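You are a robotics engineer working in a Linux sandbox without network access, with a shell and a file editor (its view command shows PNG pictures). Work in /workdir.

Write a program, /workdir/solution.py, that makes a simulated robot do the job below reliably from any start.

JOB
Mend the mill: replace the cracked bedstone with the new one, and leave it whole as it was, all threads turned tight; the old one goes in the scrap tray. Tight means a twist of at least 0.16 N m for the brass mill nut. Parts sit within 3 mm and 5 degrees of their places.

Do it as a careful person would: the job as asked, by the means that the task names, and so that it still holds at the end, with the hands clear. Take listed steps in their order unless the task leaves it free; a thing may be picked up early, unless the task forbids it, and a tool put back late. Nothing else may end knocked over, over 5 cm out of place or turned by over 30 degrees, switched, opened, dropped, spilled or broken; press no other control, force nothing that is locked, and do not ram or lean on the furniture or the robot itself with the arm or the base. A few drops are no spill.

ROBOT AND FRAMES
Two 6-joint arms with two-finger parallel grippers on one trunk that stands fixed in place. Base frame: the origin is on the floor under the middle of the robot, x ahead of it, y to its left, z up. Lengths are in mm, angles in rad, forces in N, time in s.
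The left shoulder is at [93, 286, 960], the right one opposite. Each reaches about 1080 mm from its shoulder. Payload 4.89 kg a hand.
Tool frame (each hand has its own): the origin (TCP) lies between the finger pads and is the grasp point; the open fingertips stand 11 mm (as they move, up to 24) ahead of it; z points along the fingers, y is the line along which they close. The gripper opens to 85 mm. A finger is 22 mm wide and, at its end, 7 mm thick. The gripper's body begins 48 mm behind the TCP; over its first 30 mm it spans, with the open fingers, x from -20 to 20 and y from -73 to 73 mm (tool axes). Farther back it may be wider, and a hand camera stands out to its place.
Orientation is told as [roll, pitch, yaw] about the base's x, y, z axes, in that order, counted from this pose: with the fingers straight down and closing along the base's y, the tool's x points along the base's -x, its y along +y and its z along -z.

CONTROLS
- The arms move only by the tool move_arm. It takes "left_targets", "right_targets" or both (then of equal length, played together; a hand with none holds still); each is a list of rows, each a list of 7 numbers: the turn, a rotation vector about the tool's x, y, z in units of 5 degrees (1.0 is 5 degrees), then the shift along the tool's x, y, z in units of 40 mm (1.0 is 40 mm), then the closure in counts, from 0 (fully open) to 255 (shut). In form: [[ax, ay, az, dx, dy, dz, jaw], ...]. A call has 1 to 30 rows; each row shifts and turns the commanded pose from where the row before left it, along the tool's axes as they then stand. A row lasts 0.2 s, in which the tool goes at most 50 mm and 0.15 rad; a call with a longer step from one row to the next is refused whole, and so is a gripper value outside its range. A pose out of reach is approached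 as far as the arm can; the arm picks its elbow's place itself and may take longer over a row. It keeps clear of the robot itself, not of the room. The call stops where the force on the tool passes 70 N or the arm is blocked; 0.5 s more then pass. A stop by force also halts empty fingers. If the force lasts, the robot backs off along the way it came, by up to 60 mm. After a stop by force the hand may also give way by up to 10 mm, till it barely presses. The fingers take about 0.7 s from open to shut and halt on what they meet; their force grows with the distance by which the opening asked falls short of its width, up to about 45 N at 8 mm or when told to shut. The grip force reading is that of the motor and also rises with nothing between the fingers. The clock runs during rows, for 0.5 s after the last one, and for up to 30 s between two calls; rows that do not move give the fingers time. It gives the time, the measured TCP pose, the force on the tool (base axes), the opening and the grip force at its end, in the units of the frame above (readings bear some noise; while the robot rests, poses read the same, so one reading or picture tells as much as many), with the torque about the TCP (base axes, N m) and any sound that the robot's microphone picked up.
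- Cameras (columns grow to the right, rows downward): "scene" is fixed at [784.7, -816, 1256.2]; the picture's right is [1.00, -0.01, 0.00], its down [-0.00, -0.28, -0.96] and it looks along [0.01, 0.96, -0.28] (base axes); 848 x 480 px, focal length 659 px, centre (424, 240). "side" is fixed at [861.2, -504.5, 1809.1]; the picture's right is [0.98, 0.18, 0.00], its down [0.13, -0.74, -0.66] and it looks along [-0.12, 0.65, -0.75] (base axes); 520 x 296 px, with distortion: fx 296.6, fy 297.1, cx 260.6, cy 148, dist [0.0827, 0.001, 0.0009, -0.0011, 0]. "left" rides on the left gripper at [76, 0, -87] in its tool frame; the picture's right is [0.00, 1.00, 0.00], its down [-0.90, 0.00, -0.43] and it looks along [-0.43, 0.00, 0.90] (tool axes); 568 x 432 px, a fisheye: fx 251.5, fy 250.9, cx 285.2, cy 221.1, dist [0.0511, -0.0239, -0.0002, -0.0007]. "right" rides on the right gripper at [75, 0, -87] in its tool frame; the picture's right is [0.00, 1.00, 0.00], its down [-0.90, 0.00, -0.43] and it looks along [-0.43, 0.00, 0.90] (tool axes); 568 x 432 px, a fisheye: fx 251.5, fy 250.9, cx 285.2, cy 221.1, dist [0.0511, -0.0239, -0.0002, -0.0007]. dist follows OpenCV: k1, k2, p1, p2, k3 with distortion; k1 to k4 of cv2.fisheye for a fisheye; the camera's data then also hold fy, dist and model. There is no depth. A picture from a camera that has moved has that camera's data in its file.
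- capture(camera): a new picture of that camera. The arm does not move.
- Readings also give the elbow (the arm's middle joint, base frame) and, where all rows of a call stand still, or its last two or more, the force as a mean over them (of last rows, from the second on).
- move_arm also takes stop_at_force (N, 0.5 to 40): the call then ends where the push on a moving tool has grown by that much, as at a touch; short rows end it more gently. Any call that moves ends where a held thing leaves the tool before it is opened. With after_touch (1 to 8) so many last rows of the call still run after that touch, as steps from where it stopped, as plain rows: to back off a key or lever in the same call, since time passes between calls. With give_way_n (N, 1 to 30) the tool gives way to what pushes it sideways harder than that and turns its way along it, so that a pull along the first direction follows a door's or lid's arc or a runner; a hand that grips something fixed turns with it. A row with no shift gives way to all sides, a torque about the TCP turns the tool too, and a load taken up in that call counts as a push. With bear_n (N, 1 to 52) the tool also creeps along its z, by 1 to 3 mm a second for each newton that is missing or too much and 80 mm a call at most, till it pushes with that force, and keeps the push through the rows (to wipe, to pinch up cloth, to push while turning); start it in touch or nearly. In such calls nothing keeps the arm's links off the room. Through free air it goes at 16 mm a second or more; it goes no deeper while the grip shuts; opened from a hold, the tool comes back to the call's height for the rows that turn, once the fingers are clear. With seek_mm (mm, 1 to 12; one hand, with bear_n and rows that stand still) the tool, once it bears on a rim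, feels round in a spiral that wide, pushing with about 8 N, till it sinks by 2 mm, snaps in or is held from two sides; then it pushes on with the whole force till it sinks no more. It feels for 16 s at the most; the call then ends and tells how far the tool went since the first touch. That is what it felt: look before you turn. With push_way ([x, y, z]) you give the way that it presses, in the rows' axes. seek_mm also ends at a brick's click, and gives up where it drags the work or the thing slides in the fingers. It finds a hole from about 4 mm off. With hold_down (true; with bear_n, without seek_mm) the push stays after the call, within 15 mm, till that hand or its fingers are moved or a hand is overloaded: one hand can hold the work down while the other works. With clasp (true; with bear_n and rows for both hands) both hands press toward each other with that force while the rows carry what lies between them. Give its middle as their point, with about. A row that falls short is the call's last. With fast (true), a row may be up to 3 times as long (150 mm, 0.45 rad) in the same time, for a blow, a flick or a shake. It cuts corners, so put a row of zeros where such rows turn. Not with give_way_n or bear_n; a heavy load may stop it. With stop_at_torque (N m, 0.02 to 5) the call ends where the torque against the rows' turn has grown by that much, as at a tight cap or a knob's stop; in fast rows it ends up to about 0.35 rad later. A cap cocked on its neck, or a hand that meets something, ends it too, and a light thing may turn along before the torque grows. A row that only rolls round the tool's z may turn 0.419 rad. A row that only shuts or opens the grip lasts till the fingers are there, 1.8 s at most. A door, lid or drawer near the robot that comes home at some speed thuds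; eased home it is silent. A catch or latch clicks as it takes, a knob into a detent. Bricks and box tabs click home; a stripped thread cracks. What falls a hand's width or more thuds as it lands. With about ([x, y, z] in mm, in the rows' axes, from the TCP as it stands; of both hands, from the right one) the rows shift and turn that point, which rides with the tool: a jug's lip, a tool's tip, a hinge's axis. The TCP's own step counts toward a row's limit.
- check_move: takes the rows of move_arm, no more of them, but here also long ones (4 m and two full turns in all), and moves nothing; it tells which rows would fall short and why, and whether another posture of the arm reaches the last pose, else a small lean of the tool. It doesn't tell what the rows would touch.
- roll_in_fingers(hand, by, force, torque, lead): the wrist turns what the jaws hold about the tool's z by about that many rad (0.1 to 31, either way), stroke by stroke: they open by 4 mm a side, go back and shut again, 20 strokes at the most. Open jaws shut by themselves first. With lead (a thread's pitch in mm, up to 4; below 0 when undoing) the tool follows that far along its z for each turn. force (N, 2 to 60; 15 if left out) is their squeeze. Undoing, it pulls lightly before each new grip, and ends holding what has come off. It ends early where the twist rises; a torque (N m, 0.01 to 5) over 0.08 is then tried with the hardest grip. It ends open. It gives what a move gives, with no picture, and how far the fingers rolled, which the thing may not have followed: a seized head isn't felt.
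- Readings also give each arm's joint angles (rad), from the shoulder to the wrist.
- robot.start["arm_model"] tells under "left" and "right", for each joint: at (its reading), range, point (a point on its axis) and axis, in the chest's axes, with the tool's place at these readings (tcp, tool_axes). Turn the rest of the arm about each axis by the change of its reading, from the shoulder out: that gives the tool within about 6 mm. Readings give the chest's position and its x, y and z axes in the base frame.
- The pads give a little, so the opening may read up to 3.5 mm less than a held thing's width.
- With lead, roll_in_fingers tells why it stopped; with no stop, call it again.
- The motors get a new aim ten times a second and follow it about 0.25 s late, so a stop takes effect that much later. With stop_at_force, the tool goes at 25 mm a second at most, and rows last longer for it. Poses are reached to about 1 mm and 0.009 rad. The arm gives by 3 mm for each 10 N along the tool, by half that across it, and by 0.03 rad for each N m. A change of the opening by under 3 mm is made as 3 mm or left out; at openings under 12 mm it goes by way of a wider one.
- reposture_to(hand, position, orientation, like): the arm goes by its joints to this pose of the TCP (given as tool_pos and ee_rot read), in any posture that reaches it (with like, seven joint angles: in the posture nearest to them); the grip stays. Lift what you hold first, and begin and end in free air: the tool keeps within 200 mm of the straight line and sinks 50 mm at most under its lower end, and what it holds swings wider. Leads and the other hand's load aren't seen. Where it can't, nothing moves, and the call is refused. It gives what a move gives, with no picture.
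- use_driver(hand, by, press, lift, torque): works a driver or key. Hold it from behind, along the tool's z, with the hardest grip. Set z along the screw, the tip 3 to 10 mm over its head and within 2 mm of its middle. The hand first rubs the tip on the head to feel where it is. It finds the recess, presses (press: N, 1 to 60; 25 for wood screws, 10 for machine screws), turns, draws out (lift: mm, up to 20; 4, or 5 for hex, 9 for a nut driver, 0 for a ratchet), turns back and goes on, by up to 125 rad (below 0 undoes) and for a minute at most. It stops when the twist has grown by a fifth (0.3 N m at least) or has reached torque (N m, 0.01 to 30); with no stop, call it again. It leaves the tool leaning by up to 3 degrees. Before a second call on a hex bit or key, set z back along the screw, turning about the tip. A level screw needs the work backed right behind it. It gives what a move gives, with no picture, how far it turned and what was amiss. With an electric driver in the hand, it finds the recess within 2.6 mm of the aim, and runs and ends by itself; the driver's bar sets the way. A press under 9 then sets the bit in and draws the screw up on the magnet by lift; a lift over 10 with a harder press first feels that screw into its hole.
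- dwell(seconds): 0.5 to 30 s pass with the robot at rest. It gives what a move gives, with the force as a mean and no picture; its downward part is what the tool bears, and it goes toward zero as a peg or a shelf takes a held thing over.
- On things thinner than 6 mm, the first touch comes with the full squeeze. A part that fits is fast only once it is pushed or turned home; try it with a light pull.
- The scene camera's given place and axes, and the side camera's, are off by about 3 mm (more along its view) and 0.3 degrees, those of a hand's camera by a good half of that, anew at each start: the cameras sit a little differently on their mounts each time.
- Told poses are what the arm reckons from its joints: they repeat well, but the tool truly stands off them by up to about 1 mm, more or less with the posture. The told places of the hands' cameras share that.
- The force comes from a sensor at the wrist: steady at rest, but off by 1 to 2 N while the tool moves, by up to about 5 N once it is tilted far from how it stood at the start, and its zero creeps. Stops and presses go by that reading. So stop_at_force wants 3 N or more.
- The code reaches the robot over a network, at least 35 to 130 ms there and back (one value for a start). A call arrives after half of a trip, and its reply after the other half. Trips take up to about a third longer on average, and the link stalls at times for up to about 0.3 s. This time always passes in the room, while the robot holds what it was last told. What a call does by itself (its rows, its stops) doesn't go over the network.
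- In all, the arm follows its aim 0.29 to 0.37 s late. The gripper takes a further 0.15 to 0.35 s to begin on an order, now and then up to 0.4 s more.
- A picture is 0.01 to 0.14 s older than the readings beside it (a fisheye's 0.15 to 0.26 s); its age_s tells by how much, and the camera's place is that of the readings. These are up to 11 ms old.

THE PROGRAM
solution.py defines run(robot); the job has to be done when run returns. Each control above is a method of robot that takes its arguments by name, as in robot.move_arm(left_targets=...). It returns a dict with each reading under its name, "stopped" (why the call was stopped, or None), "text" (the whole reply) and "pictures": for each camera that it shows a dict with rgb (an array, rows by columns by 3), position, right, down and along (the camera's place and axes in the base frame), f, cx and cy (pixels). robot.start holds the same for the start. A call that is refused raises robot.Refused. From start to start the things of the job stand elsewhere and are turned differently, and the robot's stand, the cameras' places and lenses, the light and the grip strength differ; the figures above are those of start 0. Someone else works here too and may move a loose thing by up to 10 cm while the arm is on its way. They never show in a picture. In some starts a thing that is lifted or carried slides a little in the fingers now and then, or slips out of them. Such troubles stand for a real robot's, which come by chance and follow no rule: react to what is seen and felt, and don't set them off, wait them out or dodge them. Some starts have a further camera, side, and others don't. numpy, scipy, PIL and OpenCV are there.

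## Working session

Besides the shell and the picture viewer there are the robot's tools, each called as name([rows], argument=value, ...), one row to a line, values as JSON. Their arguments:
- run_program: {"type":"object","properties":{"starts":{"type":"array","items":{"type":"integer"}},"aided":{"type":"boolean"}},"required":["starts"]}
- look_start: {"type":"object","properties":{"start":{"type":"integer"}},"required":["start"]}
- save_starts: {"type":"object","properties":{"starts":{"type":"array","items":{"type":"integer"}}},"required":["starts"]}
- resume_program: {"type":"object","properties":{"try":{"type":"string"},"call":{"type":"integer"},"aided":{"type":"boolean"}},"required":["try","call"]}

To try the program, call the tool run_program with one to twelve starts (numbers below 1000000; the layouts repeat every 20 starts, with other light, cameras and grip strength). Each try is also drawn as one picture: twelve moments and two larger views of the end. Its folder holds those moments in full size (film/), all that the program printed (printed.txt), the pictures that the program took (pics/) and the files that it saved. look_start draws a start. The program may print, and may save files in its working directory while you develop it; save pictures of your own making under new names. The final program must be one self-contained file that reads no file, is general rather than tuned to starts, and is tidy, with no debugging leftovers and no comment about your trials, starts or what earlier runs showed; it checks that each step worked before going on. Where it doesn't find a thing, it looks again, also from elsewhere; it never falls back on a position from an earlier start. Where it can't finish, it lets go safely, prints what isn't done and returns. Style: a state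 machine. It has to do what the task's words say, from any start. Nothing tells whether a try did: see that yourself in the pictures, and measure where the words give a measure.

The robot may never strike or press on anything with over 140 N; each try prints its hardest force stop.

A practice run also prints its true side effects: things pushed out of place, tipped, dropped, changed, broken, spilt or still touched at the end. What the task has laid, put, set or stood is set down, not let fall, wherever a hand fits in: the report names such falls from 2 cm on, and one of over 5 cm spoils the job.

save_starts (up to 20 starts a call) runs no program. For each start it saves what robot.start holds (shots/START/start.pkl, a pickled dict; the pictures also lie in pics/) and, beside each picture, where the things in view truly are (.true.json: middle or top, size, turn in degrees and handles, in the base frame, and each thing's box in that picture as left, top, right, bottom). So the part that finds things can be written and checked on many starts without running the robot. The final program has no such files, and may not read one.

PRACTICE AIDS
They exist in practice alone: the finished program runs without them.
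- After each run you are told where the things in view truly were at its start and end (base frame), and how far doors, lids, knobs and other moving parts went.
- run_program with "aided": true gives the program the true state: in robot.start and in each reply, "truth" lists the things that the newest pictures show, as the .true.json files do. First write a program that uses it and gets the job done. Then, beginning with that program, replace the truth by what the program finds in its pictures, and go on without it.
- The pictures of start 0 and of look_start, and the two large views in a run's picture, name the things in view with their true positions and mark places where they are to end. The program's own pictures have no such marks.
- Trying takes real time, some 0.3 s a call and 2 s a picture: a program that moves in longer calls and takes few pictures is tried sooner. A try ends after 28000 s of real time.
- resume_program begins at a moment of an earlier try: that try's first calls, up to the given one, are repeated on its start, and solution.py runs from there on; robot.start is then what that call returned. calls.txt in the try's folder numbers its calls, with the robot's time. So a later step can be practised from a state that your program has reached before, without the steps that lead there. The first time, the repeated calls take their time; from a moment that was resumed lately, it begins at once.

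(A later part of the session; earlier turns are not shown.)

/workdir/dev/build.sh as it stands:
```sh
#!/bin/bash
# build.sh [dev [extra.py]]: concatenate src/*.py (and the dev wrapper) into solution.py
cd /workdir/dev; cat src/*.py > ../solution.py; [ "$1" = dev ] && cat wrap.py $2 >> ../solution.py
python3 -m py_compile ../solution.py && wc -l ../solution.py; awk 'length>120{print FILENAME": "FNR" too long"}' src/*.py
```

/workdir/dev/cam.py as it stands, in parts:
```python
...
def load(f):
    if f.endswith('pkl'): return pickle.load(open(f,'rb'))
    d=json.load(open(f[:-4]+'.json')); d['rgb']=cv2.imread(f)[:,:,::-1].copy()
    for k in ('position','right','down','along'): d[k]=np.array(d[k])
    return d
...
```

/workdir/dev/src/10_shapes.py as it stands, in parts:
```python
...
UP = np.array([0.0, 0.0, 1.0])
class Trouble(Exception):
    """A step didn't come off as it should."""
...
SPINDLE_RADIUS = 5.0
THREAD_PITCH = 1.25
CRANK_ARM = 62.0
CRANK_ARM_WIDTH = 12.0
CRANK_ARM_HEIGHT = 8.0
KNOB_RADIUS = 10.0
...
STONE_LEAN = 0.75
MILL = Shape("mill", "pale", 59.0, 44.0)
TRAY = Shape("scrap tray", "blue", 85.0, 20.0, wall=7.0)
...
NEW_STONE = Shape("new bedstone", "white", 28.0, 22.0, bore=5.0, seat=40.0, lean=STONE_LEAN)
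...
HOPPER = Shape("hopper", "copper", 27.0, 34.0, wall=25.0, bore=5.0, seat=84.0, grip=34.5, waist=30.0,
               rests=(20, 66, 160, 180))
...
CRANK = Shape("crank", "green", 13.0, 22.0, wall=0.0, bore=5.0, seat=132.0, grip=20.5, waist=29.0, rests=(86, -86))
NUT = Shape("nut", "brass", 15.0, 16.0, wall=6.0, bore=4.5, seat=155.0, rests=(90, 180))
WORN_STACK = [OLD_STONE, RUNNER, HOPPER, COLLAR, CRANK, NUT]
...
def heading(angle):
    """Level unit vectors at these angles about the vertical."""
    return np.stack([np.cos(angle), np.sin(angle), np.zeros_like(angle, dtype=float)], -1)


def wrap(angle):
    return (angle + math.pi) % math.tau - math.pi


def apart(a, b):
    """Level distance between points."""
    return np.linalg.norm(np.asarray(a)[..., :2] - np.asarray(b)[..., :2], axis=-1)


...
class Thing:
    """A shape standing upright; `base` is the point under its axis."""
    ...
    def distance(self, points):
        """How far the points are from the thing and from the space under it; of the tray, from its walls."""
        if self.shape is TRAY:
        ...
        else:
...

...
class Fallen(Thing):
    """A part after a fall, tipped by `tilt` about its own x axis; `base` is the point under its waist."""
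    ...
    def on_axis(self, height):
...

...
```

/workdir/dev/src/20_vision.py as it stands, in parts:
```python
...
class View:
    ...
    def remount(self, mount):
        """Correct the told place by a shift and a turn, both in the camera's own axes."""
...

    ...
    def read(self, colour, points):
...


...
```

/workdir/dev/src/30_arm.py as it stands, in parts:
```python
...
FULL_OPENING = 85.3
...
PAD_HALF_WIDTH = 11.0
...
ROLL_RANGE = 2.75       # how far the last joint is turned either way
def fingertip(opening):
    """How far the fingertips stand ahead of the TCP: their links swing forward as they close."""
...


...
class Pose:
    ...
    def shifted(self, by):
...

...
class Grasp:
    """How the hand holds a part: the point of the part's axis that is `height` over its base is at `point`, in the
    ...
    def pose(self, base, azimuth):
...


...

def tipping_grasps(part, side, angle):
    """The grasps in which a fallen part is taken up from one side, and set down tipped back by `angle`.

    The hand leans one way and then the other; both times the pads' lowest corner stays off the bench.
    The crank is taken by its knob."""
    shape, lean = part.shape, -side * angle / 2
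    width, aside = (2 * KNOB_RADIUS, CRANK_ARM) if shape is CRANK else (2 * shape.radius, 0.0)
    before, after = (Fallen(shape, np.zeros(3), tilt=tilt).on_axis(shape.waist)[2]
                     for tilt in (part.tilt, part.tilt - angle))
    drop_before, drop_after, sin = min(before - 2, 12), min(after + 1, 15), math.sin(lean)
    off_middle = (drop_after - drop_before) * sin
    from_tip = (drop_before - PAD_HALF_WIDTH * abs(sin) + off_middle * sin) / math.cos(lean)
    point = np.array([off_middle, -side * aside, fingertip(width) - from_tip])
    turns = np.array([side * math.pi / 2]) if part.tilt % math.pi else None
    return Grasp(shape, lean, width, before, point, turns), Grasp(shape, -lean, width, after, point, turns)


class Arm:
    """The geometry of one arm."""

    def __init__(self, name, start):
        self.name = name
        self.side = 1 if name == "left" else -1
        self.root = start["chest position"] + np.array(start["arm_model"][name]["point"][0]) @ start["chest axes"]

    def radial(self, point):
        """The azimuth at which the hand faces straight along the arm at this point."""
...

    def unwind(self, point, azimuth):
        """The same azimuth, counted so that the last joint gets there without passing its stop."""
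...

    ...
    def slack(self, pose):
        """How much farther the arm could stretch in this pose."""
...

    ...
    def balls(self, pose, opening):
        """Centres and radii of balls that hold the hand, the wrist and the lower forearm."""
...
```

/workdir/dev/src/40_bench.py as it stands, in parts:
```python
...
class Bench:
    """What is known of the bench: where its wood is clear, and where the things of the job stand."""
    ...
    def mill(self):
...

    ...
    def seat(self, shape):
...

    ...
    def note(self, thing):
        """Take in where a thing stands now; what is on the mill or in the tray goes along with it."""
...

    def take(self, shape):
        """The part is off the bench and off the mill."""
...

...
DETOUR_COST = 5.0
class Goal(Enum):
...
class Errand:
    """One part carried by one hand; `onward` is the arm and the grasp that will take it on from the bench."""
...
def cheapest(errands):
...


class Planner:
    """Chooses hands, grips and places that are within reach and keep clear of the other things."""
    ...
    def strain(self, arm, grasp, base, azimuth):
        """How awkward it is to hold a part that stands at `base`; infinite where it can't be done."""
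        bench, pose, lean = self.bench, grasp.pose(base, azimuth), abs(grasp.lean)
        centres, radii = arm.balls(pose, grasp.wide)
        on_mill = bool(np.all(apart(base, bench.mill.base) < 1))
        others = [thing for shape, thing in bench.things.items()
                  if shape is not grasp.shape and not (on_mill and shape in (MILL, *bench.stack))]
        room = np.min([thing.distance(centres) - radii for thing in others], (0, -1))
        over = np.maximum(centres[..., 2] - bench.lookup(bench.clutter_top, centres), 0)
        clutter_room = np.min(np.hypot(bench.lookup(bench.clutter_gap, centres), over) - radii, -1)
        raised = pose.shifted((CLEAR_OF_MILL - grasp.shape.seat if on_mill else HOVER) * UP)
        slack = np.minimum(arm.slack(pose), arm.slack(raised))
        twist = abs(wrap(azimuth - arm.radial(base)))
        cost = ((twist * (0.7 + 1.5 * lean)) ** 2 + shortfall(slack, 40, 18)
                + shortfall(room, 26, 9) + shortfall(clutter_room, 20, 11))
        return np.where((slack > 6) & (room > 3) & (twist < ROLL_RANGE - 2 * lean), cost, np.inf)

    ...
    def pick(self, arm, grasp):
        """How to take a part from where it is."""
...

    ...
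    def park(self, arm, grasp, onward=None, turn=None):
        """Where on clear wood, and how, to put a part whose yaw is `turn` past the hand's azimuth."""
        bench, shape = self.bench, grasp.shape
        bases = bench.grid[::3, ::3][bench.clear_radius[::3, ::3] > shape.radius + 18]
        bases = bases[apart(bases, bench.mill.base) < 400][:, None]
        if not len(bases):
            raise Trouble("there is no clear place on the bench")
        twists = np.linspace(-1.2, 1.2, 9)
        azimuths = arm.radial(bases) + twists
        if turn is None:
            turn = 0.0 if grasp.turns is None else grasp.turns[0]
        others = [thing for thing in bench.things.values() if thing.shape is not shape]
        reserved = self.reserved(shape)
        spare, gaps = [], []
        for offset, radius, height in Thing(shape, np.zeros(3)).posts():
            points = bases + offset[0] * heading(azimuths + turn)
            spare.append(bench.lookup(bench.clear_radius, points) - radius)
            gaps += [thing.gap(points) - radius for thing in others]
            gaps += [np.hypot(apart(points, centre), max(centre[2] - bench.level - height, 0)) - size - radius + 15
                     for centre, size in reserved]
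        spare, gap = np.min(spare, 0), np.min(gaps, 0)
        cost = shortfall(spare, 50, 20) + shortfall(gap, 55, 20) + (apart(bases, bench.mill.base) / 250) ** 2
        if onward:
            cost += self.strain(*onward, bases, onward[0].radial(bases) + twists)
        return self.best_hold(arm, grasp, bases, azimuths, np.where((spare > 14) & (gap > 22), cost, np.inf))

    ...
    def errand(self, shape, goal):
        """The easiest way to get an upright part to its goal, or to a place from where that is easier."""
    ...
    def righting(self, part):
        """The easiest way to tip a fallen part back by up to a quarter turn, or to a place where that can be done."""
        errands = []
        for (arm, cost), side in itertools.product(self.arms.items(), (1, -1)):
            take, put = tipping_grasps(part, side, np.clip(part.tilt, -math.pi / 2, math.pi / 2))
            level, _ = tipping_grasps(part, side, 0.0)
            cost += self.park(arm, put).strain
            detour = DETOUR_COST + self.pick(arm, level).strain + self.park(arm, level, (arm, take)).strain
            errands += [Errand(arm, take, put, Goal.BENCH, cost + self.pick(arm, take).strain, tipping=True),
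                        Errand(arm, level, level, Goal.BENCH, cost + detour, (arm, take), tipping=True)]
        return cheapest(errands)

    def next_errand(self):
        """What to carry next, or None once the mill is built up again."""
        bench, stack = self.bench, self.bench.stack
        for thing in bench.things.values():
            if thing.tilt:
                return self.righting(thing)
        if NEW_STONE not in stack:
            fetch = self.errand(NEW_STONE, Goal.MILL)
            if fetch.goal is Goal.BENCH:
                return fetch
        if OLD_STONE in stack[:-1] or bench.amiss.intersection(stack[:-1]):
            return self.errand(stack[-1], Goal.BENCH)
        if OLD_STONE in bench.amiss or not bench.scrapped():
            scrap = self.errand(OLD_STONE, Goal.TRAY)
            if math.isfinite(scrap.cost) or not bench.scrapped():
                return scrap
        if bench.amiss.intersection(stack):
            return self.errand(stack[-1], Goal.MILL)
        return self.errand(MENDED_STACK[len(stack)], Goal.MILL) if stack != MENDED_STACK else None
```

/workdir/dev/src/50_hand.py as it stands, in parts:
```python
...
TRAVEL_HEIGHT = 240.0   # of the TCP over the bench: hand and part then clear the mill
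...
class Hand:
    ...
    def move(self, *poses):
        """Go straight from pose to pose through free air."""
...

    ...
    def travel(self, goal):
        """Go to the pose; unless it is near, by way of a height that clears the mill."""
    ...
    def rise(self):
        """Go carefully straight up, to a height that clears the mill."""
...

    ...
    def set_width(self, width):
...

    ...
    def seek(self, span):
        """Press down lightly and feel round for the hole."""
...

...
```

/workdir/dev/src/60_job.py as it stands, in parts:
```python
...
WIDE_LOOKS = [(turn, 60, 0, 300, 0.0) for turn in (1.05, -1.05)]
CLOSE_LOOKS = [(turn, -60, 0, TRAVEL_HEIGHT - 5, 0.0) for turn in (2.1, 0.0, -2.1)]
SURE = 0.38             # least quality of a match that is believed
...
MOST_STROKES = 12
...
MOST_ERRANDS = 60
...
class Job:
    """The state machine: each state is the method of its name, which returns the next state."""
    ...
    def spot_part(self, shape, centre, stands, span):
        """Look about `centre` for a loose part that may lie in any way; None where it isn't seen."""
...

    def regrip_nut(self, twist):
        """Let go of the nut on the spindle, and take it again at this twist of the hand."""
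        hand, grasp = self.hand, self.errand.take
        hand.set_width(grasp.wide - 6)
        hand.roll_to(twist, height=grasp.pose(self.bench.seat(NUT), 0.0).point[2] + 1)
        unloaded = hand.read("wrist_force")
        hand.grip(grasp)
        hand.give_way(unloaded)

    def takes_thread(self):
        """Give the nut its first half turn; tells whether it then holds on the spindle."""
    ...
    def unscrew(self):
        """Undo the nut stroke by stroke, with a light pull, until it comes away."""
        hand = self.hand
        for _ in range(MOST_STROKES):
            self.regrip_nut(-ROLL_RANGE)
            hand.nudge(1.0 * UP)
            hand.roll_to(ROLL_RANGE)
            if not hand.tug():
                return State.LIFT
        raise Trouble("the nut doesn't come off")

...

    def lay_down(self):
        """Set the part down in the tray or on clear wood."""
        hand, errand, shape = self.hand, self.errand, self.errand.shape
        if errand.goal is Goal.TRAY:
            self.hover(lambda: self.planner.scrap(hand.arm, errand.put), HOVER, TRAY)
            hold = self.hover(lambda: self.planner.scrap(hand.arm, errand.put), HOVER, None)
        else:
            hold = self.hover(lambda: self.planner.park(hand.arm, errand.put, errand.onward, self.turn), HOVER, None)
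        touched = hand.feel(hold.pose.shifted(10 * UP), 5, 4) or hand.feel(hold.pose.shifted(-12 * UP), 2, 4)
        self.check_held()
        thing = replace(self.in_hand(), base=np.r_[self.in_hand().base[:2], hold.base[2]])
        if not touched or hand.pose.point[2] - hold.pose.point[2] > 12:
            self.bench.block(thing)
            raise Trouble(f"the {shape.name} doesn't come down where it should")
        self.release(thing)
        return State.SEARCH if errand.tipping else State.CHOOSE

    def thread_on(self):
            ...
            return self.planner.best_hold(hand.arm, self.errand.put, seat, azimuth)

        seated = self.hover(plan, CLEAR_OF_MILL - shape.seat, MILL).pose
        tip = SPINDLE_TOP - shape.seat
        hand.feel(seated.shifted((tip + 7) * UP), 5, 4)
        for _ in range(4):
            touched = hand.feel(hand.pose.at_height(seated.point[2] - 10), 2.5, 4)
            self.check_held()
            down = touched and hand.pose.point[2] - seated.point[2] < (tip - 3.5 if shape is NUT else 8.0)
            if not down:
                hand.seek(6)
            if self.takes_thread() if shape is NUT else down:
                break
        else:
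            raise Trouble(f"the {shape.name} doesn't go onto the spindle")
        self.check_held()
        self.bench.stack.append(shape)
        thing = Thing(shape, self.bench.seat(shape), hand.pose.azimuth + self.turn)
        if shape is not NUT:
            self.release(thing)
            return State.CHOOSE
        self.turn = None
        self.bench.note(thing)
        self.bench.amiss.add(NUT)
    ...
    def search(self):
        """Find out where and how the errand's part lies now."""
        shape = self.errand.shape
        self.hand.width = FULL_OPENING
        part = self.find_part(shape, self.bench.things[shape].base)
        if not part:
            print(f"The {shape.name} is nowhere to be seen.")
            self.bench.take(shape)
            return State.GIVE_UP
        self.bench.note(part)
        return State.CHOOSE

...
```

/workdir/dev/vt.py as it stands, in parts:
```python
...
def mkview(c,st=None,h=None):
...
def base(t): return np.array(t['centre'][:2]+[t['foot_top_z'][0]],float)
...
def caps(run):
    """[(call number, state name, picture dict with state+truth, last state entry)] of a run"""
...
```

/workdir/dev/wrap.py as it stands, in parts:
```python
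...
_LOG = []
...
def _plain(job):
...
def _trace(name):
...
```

```bash
cd /workdir/dev && python3 - <<'EOF'
s=open('src/60_job.py').read()
s=s.replace("CLOSE_LOOKS = [(turn, -60, 0, TRAVEL_HEIGHT - 5, 0.0)","CLOSE_LOOKS = [(turn, -60, 0, TRAVEL_HEIGHT, 0.0)")
s=s.replace('''    def regrip_nut(self, twist):
        """Let go of the nut on the spindle, and take it again at this twist of the hand."""''','''    def regrip_nut(self, twist, raised=1.0):
        """Let go of the nut on the spindle, and take it again at this twist, so far over its seat."""''')
s=s.replace("0.0).point[2] + 1)","0.0).point[2] + raised)")
s=s.replace('''        for _ in range(MOST_STROKES):
            self.regrip_nut(-ROLL_RANGE)
''','''        for stroke in range(MOST_STROKES):
            self.regrip_nut(-ROLL_RANGE, min(stroke * THREAD_PITCH * ROLL_RANGE / math.pi, THREAD_LENGTH))
''')
s=s.replace('''        shape = self.errand.shape
        self.hand.width = FULL_OPENING
''','''        shape = self.errand.shape
        self.hand.rise()
        self.hand.width = FULL_OPENING
''')
s=s.replace('''            if not down:
                hand.seek(6)
            if self.takes_thread() if shape is NUT else down:
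                break
''','''            if not down:
                hand.seek(6)
            if shape is NUT:
                down = self.takes_thread()
            if down:
                break
''')
s=s.replace("(tip - 3.5 if shape is NUT else 8.0)","(THREAD_LENGTH + 2 if shape is NUT else 8.0)")
open('src/60_job.py','w').write(s)
s=open('src/10_shapes.py').read()
s=s.replace("THREAD_PITCH = 1.25\n","THREAD_PITCH = 1.25\nTHREAD_LENGTH = 7.5\n")
open('src/10_shapes.py','w').write(s)
EOF
cat > sab2.py <<'EOF'

# ---- throwaway: let parts fall, so that the real recovery runs
MOST_TROUBLES=40; MOST_ERRANDS=90
_rng=None; _dropped=set(); _lay=Job.lay_down; _thread=Job.thread_on
def _fall(job, pose):
    hand, shape = job.hand, job.errand.shape
    _dropped.add(shape); _LOG.append(dict(kind='state', name='drop', **_plain(job)))
    hand.travel(pose)
    d = _rng.uniform(1.2,1.55) if job.errand.put.lean>0.5 else _rng.uniform(0.3,0.75)
    hand.move(replace(pose, lean=pose.lean+(-d if job.errand.put.lean>0.5 else d)))
    hand.set_width(job.errand.put.wide); job.robot.dwell(seconds=1)
    raise Trouble('let fall on purpose')
def _lay2(job):
    global _rng
    if _rng is None: _rng=np.random.default_rng(int(abs(job.bench.mill.base[0])*1000))
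    e=job.errand
    if e.shape in _dropped or e.tipping or _rng.random()>{NUT:0.8,HOPPER:0.7,CRANK:0.5}.get(e.shape,0.35): return _lay(job)
    hold = job.planner.park(job.hand.arm, e.put, e.onward, job.turn)
    _fall(job, hold.pose.shifted((_rng.uniform(22,30) if e.put.lean>0.5 else _rng.uniform(45,85))*UP))
Job.lay_down=_lay2; _trace('lay_down')
EOF
./build.sh dev sab2.py
cat > t9.py <<'EOF'
# offline: search + righting plans on the drop data
from vt import *
SH={s.name:s for s in [MILL,TRAY,NEW_STONE,*WORN_STACK]}
D=pickle.load(open('drops.pkl','rb')); cache={}
for d in D:
    if d['run'] not in cache:
        C,L=caps('007_start'+d['run']); se=[e for e in L if e['kind']=='state' and e['name']=='choose'][0]
        vs=[mkview(c,h=c['hand']) for n,s,c,_ in C[:5]]; del vs[1]
        for v in vs: v.remount(se['mounts'][se['hand']])
        cache[d['run']]=Bench(vs,[Thing(SH[k],*v) for k,v in se['things'].items()]),pickle.load(open('/workdir/runs/007_start%s/start.pkl'%d['run'],'rb')),se['hand']
    B,st,mh=cache[d['run']]; sh=SH[d['name']]
    B.things={SH[k]:Thing(SH[k],*v) for k,v in d['se']['things'].items()}; B.stack=[s for s in WORN_STACK if s in B.things and apart(B.things[s].base,B.mill.base)<1]
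    J=Job.__new__(Job); J.bench=B; out=[]
    c=np.r_[d['t']['centre'][:2],B.level]
    for cs in (d['cs'][1:],d['cs'][:1]):
        it=iter(cs)
        def lf(*a):
            c=next(it); v=mkview(c,h=c['hand']); v.remount(d['mount']); return v
        J.look_from=lf; t0=time.time()
        p=J.spot_part(sh,c+[20,20,0],[()]*len(cs),200); out.append(p)
    p=out[0]; msg=''
    if p and p.tilt:
        B.note(p); arms=[Arm(n,st) for n in (('left','right') if mh=='left' else ('right','left'))]; P=Planner(B,*arms); t0=time.time()
        e=P.righting(p); msg='%s lean %.2f>%.2f cost %.1f pick %.1f pt %s %.1fs'%('main' if e.arm is arms[0] else 'OTHER',e.take.lean,e.put.lean,e.cost,P.pick(e.arm,e.take).strain,e.take.point,time.time()-t0)
    f=lambda p: 'none' if not p else 't%.0f q%.2f d%.0f'%(math.degrees(p.tilt),p.quality,apart(p.base+(31*heading(p.yaw) if sh is CRANK else 0),c))
    if msg or not p or apart(p.base,c)>35 or not out[1] or apart(out[1].base,p.base)>10 or d['t']['tilt'] not in (0,180): print(d['run'],d['name'][:6],d['t']['tilt'],f(p),'| far',f(out[1]),'|',msg)
EOF
python3 t9.py
```

```text
1555 ../solution.py
54 nut 180 t180 q0.81 d0 | far t180 q0.74 d1 | main lean 0.79>-0.79 cost 1.1 pick 0.0 pt [ 8.5  0.  22.4] 4.5s
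54 crank 86 t-86 q0.56 d7 | far t-86 q0.69 d7 | main lean 0.75>-0.75 cost inf pick inf pt [  2.  -62.   16.7] 4.9s
54 hopper 163 t160 q0.72 d4 | far t160 q0.83 d3 | main lean -0.79>0.79 cost 7.0 pick 5.9 pt [-2.8 -0.  13.2] 4.5s
55 crank 86 t86 q0.55 d8 | far t86 q0.72 d8 | main lean -0.75>0.75 cost inf pick inf pt [ -2.  -62.   16.7] 4.9s
55 collar 0 t0 q0.62 d1 | far t90 q0.47 d133 | 
56 nut 90 t90 q0.81 d3 | far t90 q0.71 d3 | main lean 0.79>-0.79 cost 4.7 pick 3.3 pt [ 0.   0.  18.1] 4.3s
56 hopper 180 t180 q0.74 d1 | far t180 q0.75 d0 | main lean -0.79>0.79 cost 19.6 pick 14.8 pt [-9.2 -0.  19.6] 4.0s
57 crank 86 t-86 q0.54 d6 | far t-86 q0.65 d7 | main lean 0.75>-0.75 cost inf pick inf pt [  2.  -62.   16.7] 4.5s
58 crank 86 t-86 q0.57 d8 | far t-86 q0.69 d8 | main lean -0.00>-0.00 cost 9.5 pick 2.7 pt [ -0.  -62.   12.7] 4.0s
58 hopper 66 t66 q0.68 d11 | far t66 q0.63 d11 | main lean -0.58>0.58 cost 10.1 pick 8.1 pt [-1.6 -0.  12.4] 3.7s
59 hopper 163 t160 q0.66 d5 | far t160 q0.79 d5 | main lean -0.79>0.79 cost inf pick inf pt [-2.8 -0.  13.2] 4.1s
60 nut 180 t180 q0.79 d1 | far t180 q0.83 d1 | main lean 0.79>-0.79 cost 1.8 pick 0.4 pt [ 8.5  0.  22.4] 4.5s
60 crank 86 t-86 q0.58 d8 | far t-86 q0.72 d8 | main lean 0.00>0.00 cost 23.0 pick 13.5 pt [ 0.  62.  12.7] 4.6s
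60 hopper 160 t160 q0.85 d5 | far t160 q0.77 d6 | main lean -0.79>0.79 cost inf pick inf pt [-2.8 -0.  13.2] 4.2s
60 runner 90 t90 q0.47 d1 | far t90 q0.41 d1 | main lean 0.79>-0.79 cost 0.9 pick 0.0 pt [ 0.   0.  14.2] 2.2s
61 crank 86 t86 q0.55 d7 | far t86 q0.67 d7 | main lean -0.00>-0.00 cost 8.2 pick 0.4 pt [ -0.  -62.   12.7] 5.0s
61 hopper 66 t66 q0.68 d11 | far t66 q0.66 d12 | main lean -0.58>0.58 cost 3.5 pick 2.1 pt [-1.6 -0.  12.4] 4.4s
62 crank 86 t86 q0.54 d9 | far t86 q0.69 d9 | main lean -0.00>-0.00 cost 10.6 pick 4.1 pt [ -0.  -62.   12.7] 4.7s
63 nut 180 t180 q0.81 d1 | far t0 q0.88 d2 | OTHER lean 0.79>-0.79 cost 6.3 pick 2.1 pt [ 8.5  0.  22.4] 4.6s
63 crank 86 t-86 q0.56 d7 | far t-86 q0.68 d7 | main lean 0.75>-0.75 cost inf pick inf pt [  2.  -62.   16.7] 4.6s
63 hopper 180 t180 q0.75 d1 | far t180 q0.80 d1 | main lean 0.79>-0.79 cost 4.7 pick 3.6 pt [ 9.2  0.  19.6] 4.0s
64 nut 180 t180 q0.86 d0 | far t180 q0.82 d1 | main lean 0.79>-0.79 cost 2.8 pick 1.5 pt [ 8.5  0.  22.4] 4.4s
64 crank 68 t86 q0.52 d8 | far t86 q0.65 d8 | main lean -0.00>-0.00 cost 15.8 pick 9.4 pt [ -0.  -62.   12.7] 4.8s
```

```bash
cd /workdir/dev && cat >> t9.py <<'EOF'
    if msg and not math.isfinite(e.cost):
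        arm=arms[0]
        for side in (1,-1):
            lv,_=tipping_grasps(p,side,0.0); take,put=tipping_grasps(p,side,np.clip(p.tilt,-math.pi/2,math.pi/2))
            az=arm.unwind(p.base,p.yaw-lv.turns[0]); ps=lv.pose(p.base,az); ce,ra=arm.balls(ps,lv.wide)
            print('   side',side,'twist %.2f slack %.0f'%(wrap(az-arm.radial(p.base)),arm.slack(ps)),{s.name[:4]:'%.0f/%d'%((t.distance(ce)-ra).min(),(t.distance(ce)-ra).argmin()) for s,t in B.things.items() if s is not sh and (t.distance(ce)-ra).min()<15},'put %.1f'%P.park(arm,put).strain,'via %.1f'%P.park(arm,lv,(arm,take)).strain)
EOF
python3 t9.py | grep -A2 inf | cut -c1-170
```

```text
54 crank 86 t-86 q0.56 d7 | far t-86 q0.69 d7 | main lean 0.75>-0.75 cost inf pick inf pt [  2.  -62.   16.7] 5.4s
   side 1 twist -2.17 slack -34 {} put 1.4 via 2.1
   side -1 twist 0.97 slack -34 {} put 1.9 via 2.6
--
55 crank 86 t86 q0.55 d8 | far t86 q0.72 d8 | main lean -0.75>0.75 cost inf pick inf pt [ -2.  -62.   16.7] 4.8s
   side 1 twist -1.47 slack 42 {'scra': '1/2'} put 1.2 via 1.3
   side -1 twist 1.67 slack 42 {'scra': '1/7'} put 1.7 via 0.4
--
57 crank 86 t-86 q0.54 d6 | far t-86 q0.65 d7 | main lean 0.75>-0.75 cost inf pick inf pt [  2.  -62.   16.7] 5.1s
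   side 1 twist 2.02 slack 234 {'nut': '-0/1'} put 0.5 via 0.5
   side -1 twist -1.12 slack 234 {'nut': '-0/5'} put 0.9 via 0.9
--
59 hopper 163 t160 q0.66 d5 | far t160 q0.79 d5 | main lean -0.79>0.79 cost inf pick inf pt [-2.8 -0.  13.2] 4.0s
   side 1 twist -0.76 slack 386 {'nut': '2/5'} put 1.2 via 0.8
   side -1 twist 2.39 slack 386 {'nut': '2/1'} put 0.8 via 1.2
--
60 hopper 160 t160 q0.85 d5 | far t160 q0.77 d6 | main lean -0.79>0.79 cost inf pick inf pt [-2.8 -0.  13.2] 4.0s
   side 1 twist -1.51 slack 260 {'mill': '-9/3', 'coll': '-5/5'} put 0.4 via 0.5
   side -1 twist 1.63 slack 260 {'mill': '-9/8', 'runn': '14/13', 'coll': '-5/1'} put 0.5 via 0.4
--
63 crank 86 t-86 q0.56 d7 | far t-86 q0.68 d7 | main lean 0.75>-0.75 cost inf pick inf pt [  2.  -62.   16.7] 4.3s
   side 1 twist -1.89 slack 252 {'nut': '-7/0'} put 0.3 via 0.3
   side -1 twist 1.25 slack 252 {'nut': '-7/5'} put 0.7 via 0.8
```

```bash
cd /workdir/dev && python3 - <<'EOF'
s=open('src/30_arm.py').read()
a=s.index('def tipping_grasps'); b=s.index('class Arm')
s=s[:a]+'''def waist_height(shape, tilt):
    return Fallen(shape, np.zeros(3), tilt=tilt).on_axis(shape.waist)[2]


def fallen_grasp(part, side, lean, room_after=15.0):
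    """A grasp across a fallen part's axis from one side, with the pads' lowest corner off the bench.

    Leaning the other way, that corner hangs `room_after` under the part's waist. The crank is taken by its knob."""
    shape, height, sin = part.shape, waist_height(part.shape, part.tilt), math.sin(lean)
    width, aside = (2 * KNOB_RADIUS, CRANK_ARM) if shape is CRANK else (2 * shape.radius, 0.0)
    room = min(height - 2, 12)
    off_middle = (room_after - room) * sin
    from_tip = (room - PAD_HALF_WIDTH * abs(sin) + off_middle * sin) / math.cos(lean)
    point = np.array([off_middle, -side * aside, fingertip(width) - from_tip])
    return Grasp(shape, lean, width, height, point, np.array([side * math.pi / 2]) if part.tilt % math.pi else None)


def tipping_grasps(part, side):
    """The grasps in which a fallen part is taken up, and set down tipped back by up to a quarter turn."""
    angle = np.clip(part.tilt, -math.pi / 2, math.pi / 2)
    after = waist_height(part.shape, part.tilt - angle)
    take = fallen_grasp(part, side, -side * angle / 2, min(after + 1, 15))
    return take, replace(take, lean=-take.lean, height=after)


def carrying_grasps(part):
    """Grasps in which a fallen part can be carried elsewhere as it lies."""
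    grasps = [fallen_grasp(part, side, lean) for side in (1, -1) for lean in (0.0, 0.35, STONE_LEAN)]
    if abs(math.sin(part.tilt)) < 0.4:
        return [replace(grasp, turns=None) for grasp in grasps]
    if part.shape is CRANK:
        along, aside = CRANK_ARM / 2, (CRANK_ARM_HEIGHT / 2 - CRANK.waist) * math.sin(part.tilt)
        grasps += [replace(grasps[0], width=CRANK_ARM_HEIGHT, turns=np.array([turn]),
                           point=np.array([side * along, side * aside, fingertip(CRANK_ARM_HEIGHT) - 11]))
                   for side, turn in ((1, 0.0), (-1, math.pi))]
    return grasps


'''+s[b:]
open('src/30_arm.py','w').write(s)
s=open('src/40_bench.py').read()
a=s.index('        errands = []\n'); b=s.index('    def next_errand')
s=s[:a]+'''        errands = []
        for (arm, cost), side in itertools.product(self.arms.items(), (1, -1)):
            take, put = tipping_grasps(part, side)
            cost += self.park(arm, put).strain
            errands.append(Errand(arm, take, put, Goal.BENCH, cost + self.pick(arm, take).strain, tipping=True))
            carry = min((self.pick(arm, grasp) for grasp in carrying_grasps(part)), key=lambda hold: hold.strain)
            cost += DETOUR_COST + carry.strain + self.park(arm, carry.grasp, (arm, take)).strain
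            errands.append(Errand(arm, carry.grasp, carry.grasp, Goal.BENCH, cost, (arm, take), tipping=True))
        return cheapest(errands)

'''+s[b:]
s=s.replace('''            cost += self.strain(*onward, bases, onward[0].radial(bases) + twists)
''','''            heir, next_grasp = onward
            faces = heir.radial(bases) if next_grasp.turns is None else azimuths + turn - next_grasp.turns[0]
            cost += self.strain(heir, next_grasp, bases, faces)
''')
s=s.replace('''        twists = np.linspace(-1.2, 1.2, 9)
        azimuths = arm.radial(bases) + twists
''','''        azimuths = arm.radial(bases) + np.linspace(-1.2, 1.2, 9)
''')
s=s.replace("(room > 3)","(room > -2)")
open('src/40_bench.py','w').write(s)
s=open('t9.py').read()
s=s[:s.index("    if msg and not math.isfinite")]
open('t9.py','w').write(s)
EOF
python3 t9.py | cut -d'|' -f1,3; ./build.sh dev sab2.py
```

```text
54 nut 180 t180 q0.81 d0 | main lean 0.79>-0.79 cost 1.1 pick 0.0 pt [ 8.5  0.  22.4] 4.4s
54 crank 86 t-86 q0.56 d7 | main lean 0.75>-0.75 cost inf pick inf pt [  2.  -62.   16.7] 5.1s
54 hopper 163 t160 q0.72 d4 | main lean -0.79>0.79 cost 7.0 pick 5.9 pt [-2.8 -0.  13.2] 4.6s
55 crank 86 t86 q0.55 d8 | main lean 0.00>0.00 cost 8.3 pick 0.0 pt [ 31.  -24.9  13.9] 5.0s
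55 collar 0 t0 q0.62 d1 | 
56 nut 90 t90 q0.81 d3 | main lean 0.79>-0.79 cost 4.7 pick 3.3 pt [ 0.   0.  18.1] 4.5s
56 hopper 180 t180 q0.74 d1 | main lean -0.79>0.79 cost 19.6 pick 14.8 pt [-9.2 -0.  19.6] 3.9s
57 crank 86 t-86 q0.54 d6 | main lean 0.00>0.00 cost 7.4 pick 0.1 pt [-31.  -24.9  13.9] 5.1s
58 crank 86 t-86 q0.57 d8 | main lean 0.00>0.00 cost 7.8 pick 0.0 pt [-31.  -24.9  13.9] 4.3s
58 hopper 66 t66 q0.68 d11 | main lean -0.58>0.58 cost 10.1 pick 8.1 pt [-1.6 -0.  12.4] 3.9s
59 hopper 163 t160 q0.66 d5 | main lean 0.00>0.00 cost 9.7 pick 1.6 pt [ 0.  -0.   9.6] 4.3s
60 nut 180 t180 q0.79 d1 | main lean 0.79>-0.79 cost 1.8 pick 0.4 pt [ 8.5  0.  22.4] 3.8s
60 crank 86 t-86 q0.58 d8 | main lean 0.00>0.00 cost 17.0 pick 6.7 pt [31.  24.9 13.9] 4.4s
60 hopper 160 t160 q0.85 d5 | main lean -0.79>0.79 cost inf pick inf pt [-2.8 -0.  13.2] 3.9s
60 runner 90 t90 q0.47 d1 | main lean 0.79>-0.79 cost 0.9 pick 0.0 pt [ 0.   0.  14.2] 2.1s
61 crank 86 t86 q0.55 d7 | main lean 0.00>0.00 cost 8.2 pick 0.4 pt [  0.  -62.   12.7] 5.0s
61 hopper 66 t66 q0.68 d11 | main lean -0.58>0.58 cost 3.5 pick 2.1 pt [-1.6 -0.  12.4] 4.2s
62 crank 86 t86 q0.54 d9 | main lean 0.00>0.00 cost 7.5 pick 0.0 pt [ 31.  -24.9  13.9] 4.3s
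63 nut 180 t180 q0.81 d1 | OTHER lean 0.79>-0.79 cost 6.3 pick 2.1 pt [ 8.5  0.  22.4] 3.8s
63 crank 86 t-86 q0.56 d7 | main lean 0.00>0.00 cost 6.8 pick 0.0 pt [31.  24.9 13.9] 4.5s
63 hopper 180 t180 q0.75 d1 | main lean 0.79>-0.79 cost 4.7 pick 3.6 pt [ 9.2  0.  19.6] 3.6s
64 nut 180 t180 q0.86 d0 | main lean 0.79>-0.79 cost 2.8 pick 1.5 pt [ 8.5  0.  22.4] 4.0s
64 crank 68 t86 q0.52 d8 | main lean 0.35>0.35 cost 15.5 pick 9.1 pt [  1.  -62.   15.6] 4.8s
1577 ../solution.py
```

```bash
cd /workdir; ls; ls dev dev/src; wc -l dev/src/*.py; cat dev/build.sh; cat dev/sab2.py; cat dev/wrap.py
```

```text
__pycache__
dev
pics
runs
shots
solution.py
start0
v
dev:
acc.py
build.sh
cam.py
crops.py
drops.pkl
e1.py
e2.py
e3.py
lg.py
mont.py
sab1.py
sab2.py
short.sh
sm.py
src
src_old1
stats.py
t1.py
t2.py
t3.py
t4.py
t5.py
t6.py
t7.py
t8.py
t9.py
vt.py
wrap.py
xlib.py

dev/src:
10_shapes.py
20_vision.py
30_arm.py
40_bench.py
50_hand.py
60_job.py
  224 dev/src/10_shapes.py
  247 dev/src/20_vision.py
  179 dev/src/30_arm.py
  288 dev/src/40_bench.py
  146 dev/src/50_hand.py
  439 dev/src/60_job.py
 1523 total
#!/bin/bash
# build.sh [dev [extra.py]]: concatenate src/*.py (and the dev wrapper) into solution.py
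cd /workdir/dev; cat src/*.py > ../solution.py; [ "$1" = dev ] && cat wrap.py $2 >> ../solution.py
python3 -m py_compile ../solution.py && wc -l ../solution.py; awk 'length>120{print FILENAME": "FNR" too long"}' src/*.py

# ---- throwaway: let parts fall, so that the real recovery runs
MOST_TROUBLES=40; MOST_ERRANDS=90
_rng=None; _dropped=set(); _lay=Job.lay_down; _thread=Job.thread_on
def _fall(job, pose):
    hand, shape = job.hand, job.errand.shape
    _dropped.add(shape); _LOG.append(dict(kind='state', name='drop', **_plain(job)))
    hand.travel(pose)
    d = _rng.uniform(1.2,1.55) if job.errand.put.lean>0.5 else _rng.uniform(0.3,0.75)
    hand.move(replace(pose, lean=pose.lean+(-d if job.errand.put.lean>0.5 else d)))
    hand.set_width(job.errand.put.wide); job.robot.dwell(seconds=1)
    raise Trouble('let fall on purpose')
def _lay2(job):
    global _rng
    if _rng is None: _rng=np.random.default_rng(int(abs(job.bench.mill.base[0])*1000))
    e=job.errand
    if e.shape in _dropped or e.tipping or _rng.random()>{NUT:0.8,HOPPER:0.7,CRANK:0.5}.get(e.shape,0.35): return _lay(job)
    hold = job.planner.park(job.hand.arm, e.put, e.onward, job.turn)
    _fall(job, hold.pose.shifted((_rng.uniform(22,30) if e.put.lean>0.5 else _rng.uniform(45,85))*UP))
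Job.lay_down=_lay2; _trace('lay_down')


# ======== development wrapper (never in the final program)
import pickle as _pk, traceback as _tb
_LOG = []
class _Spy:
    def __init__(s, r): s._r = r; s.start = r.start; s.Refused = r.Refused; _pk.dump(dict(r.start), open('start.pkl', 'wb'))
    def __getattr__(s, n):
        f = getattr(s._r, n)
        def call(**k):
            rep = f(**k)
            _LOG.append(dict(kind='call', name=n, args=k, reply={a: b for a, b in rep.items() if a != 'pictures'}))
            return rep
        return call
def _plain(job):
    b = job.bench
    return dict(things={s.name: (t.base, t.yaw, t.quality, t.tilt) for s, t in b.things.items()} if b else {}, carried=job.turn,
                errand=job.errand and (job.errand.arm.name, job.errand.shape.name, job.errand.take.lean, job.errand.goal.name), mounts={n: h.mount for n, h in job.hands.items()}, hand=job.hand and job.hand.name)
def _trace(name):
    f = getattr(Job, name)
    def g(job, *a, **k):
        _LOG.append(dict(kind='state', name=name, **_plain(job)))
        try: return f(job, *a, **k)
        except Trouble as e:
            _LOG.append(dict(kind='trouble', name=name, text=str(e), **_plain(job))); raise
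    setattr(Job, name, g)
for _s in State:
    if hasattr(Job, _s.name.lower()): _trace(_s.name.lower())
def run(robot):
    job = Job(_Spy(robot))
    try: job.run()
    except Exception: print(_tb.format_exc()[-700:])
    finally:
        _LOG.append(dict(kind='state', name='end', **_plain(job))); _pk.dump(_LOG, open('log.pkl', 'wb'))
```

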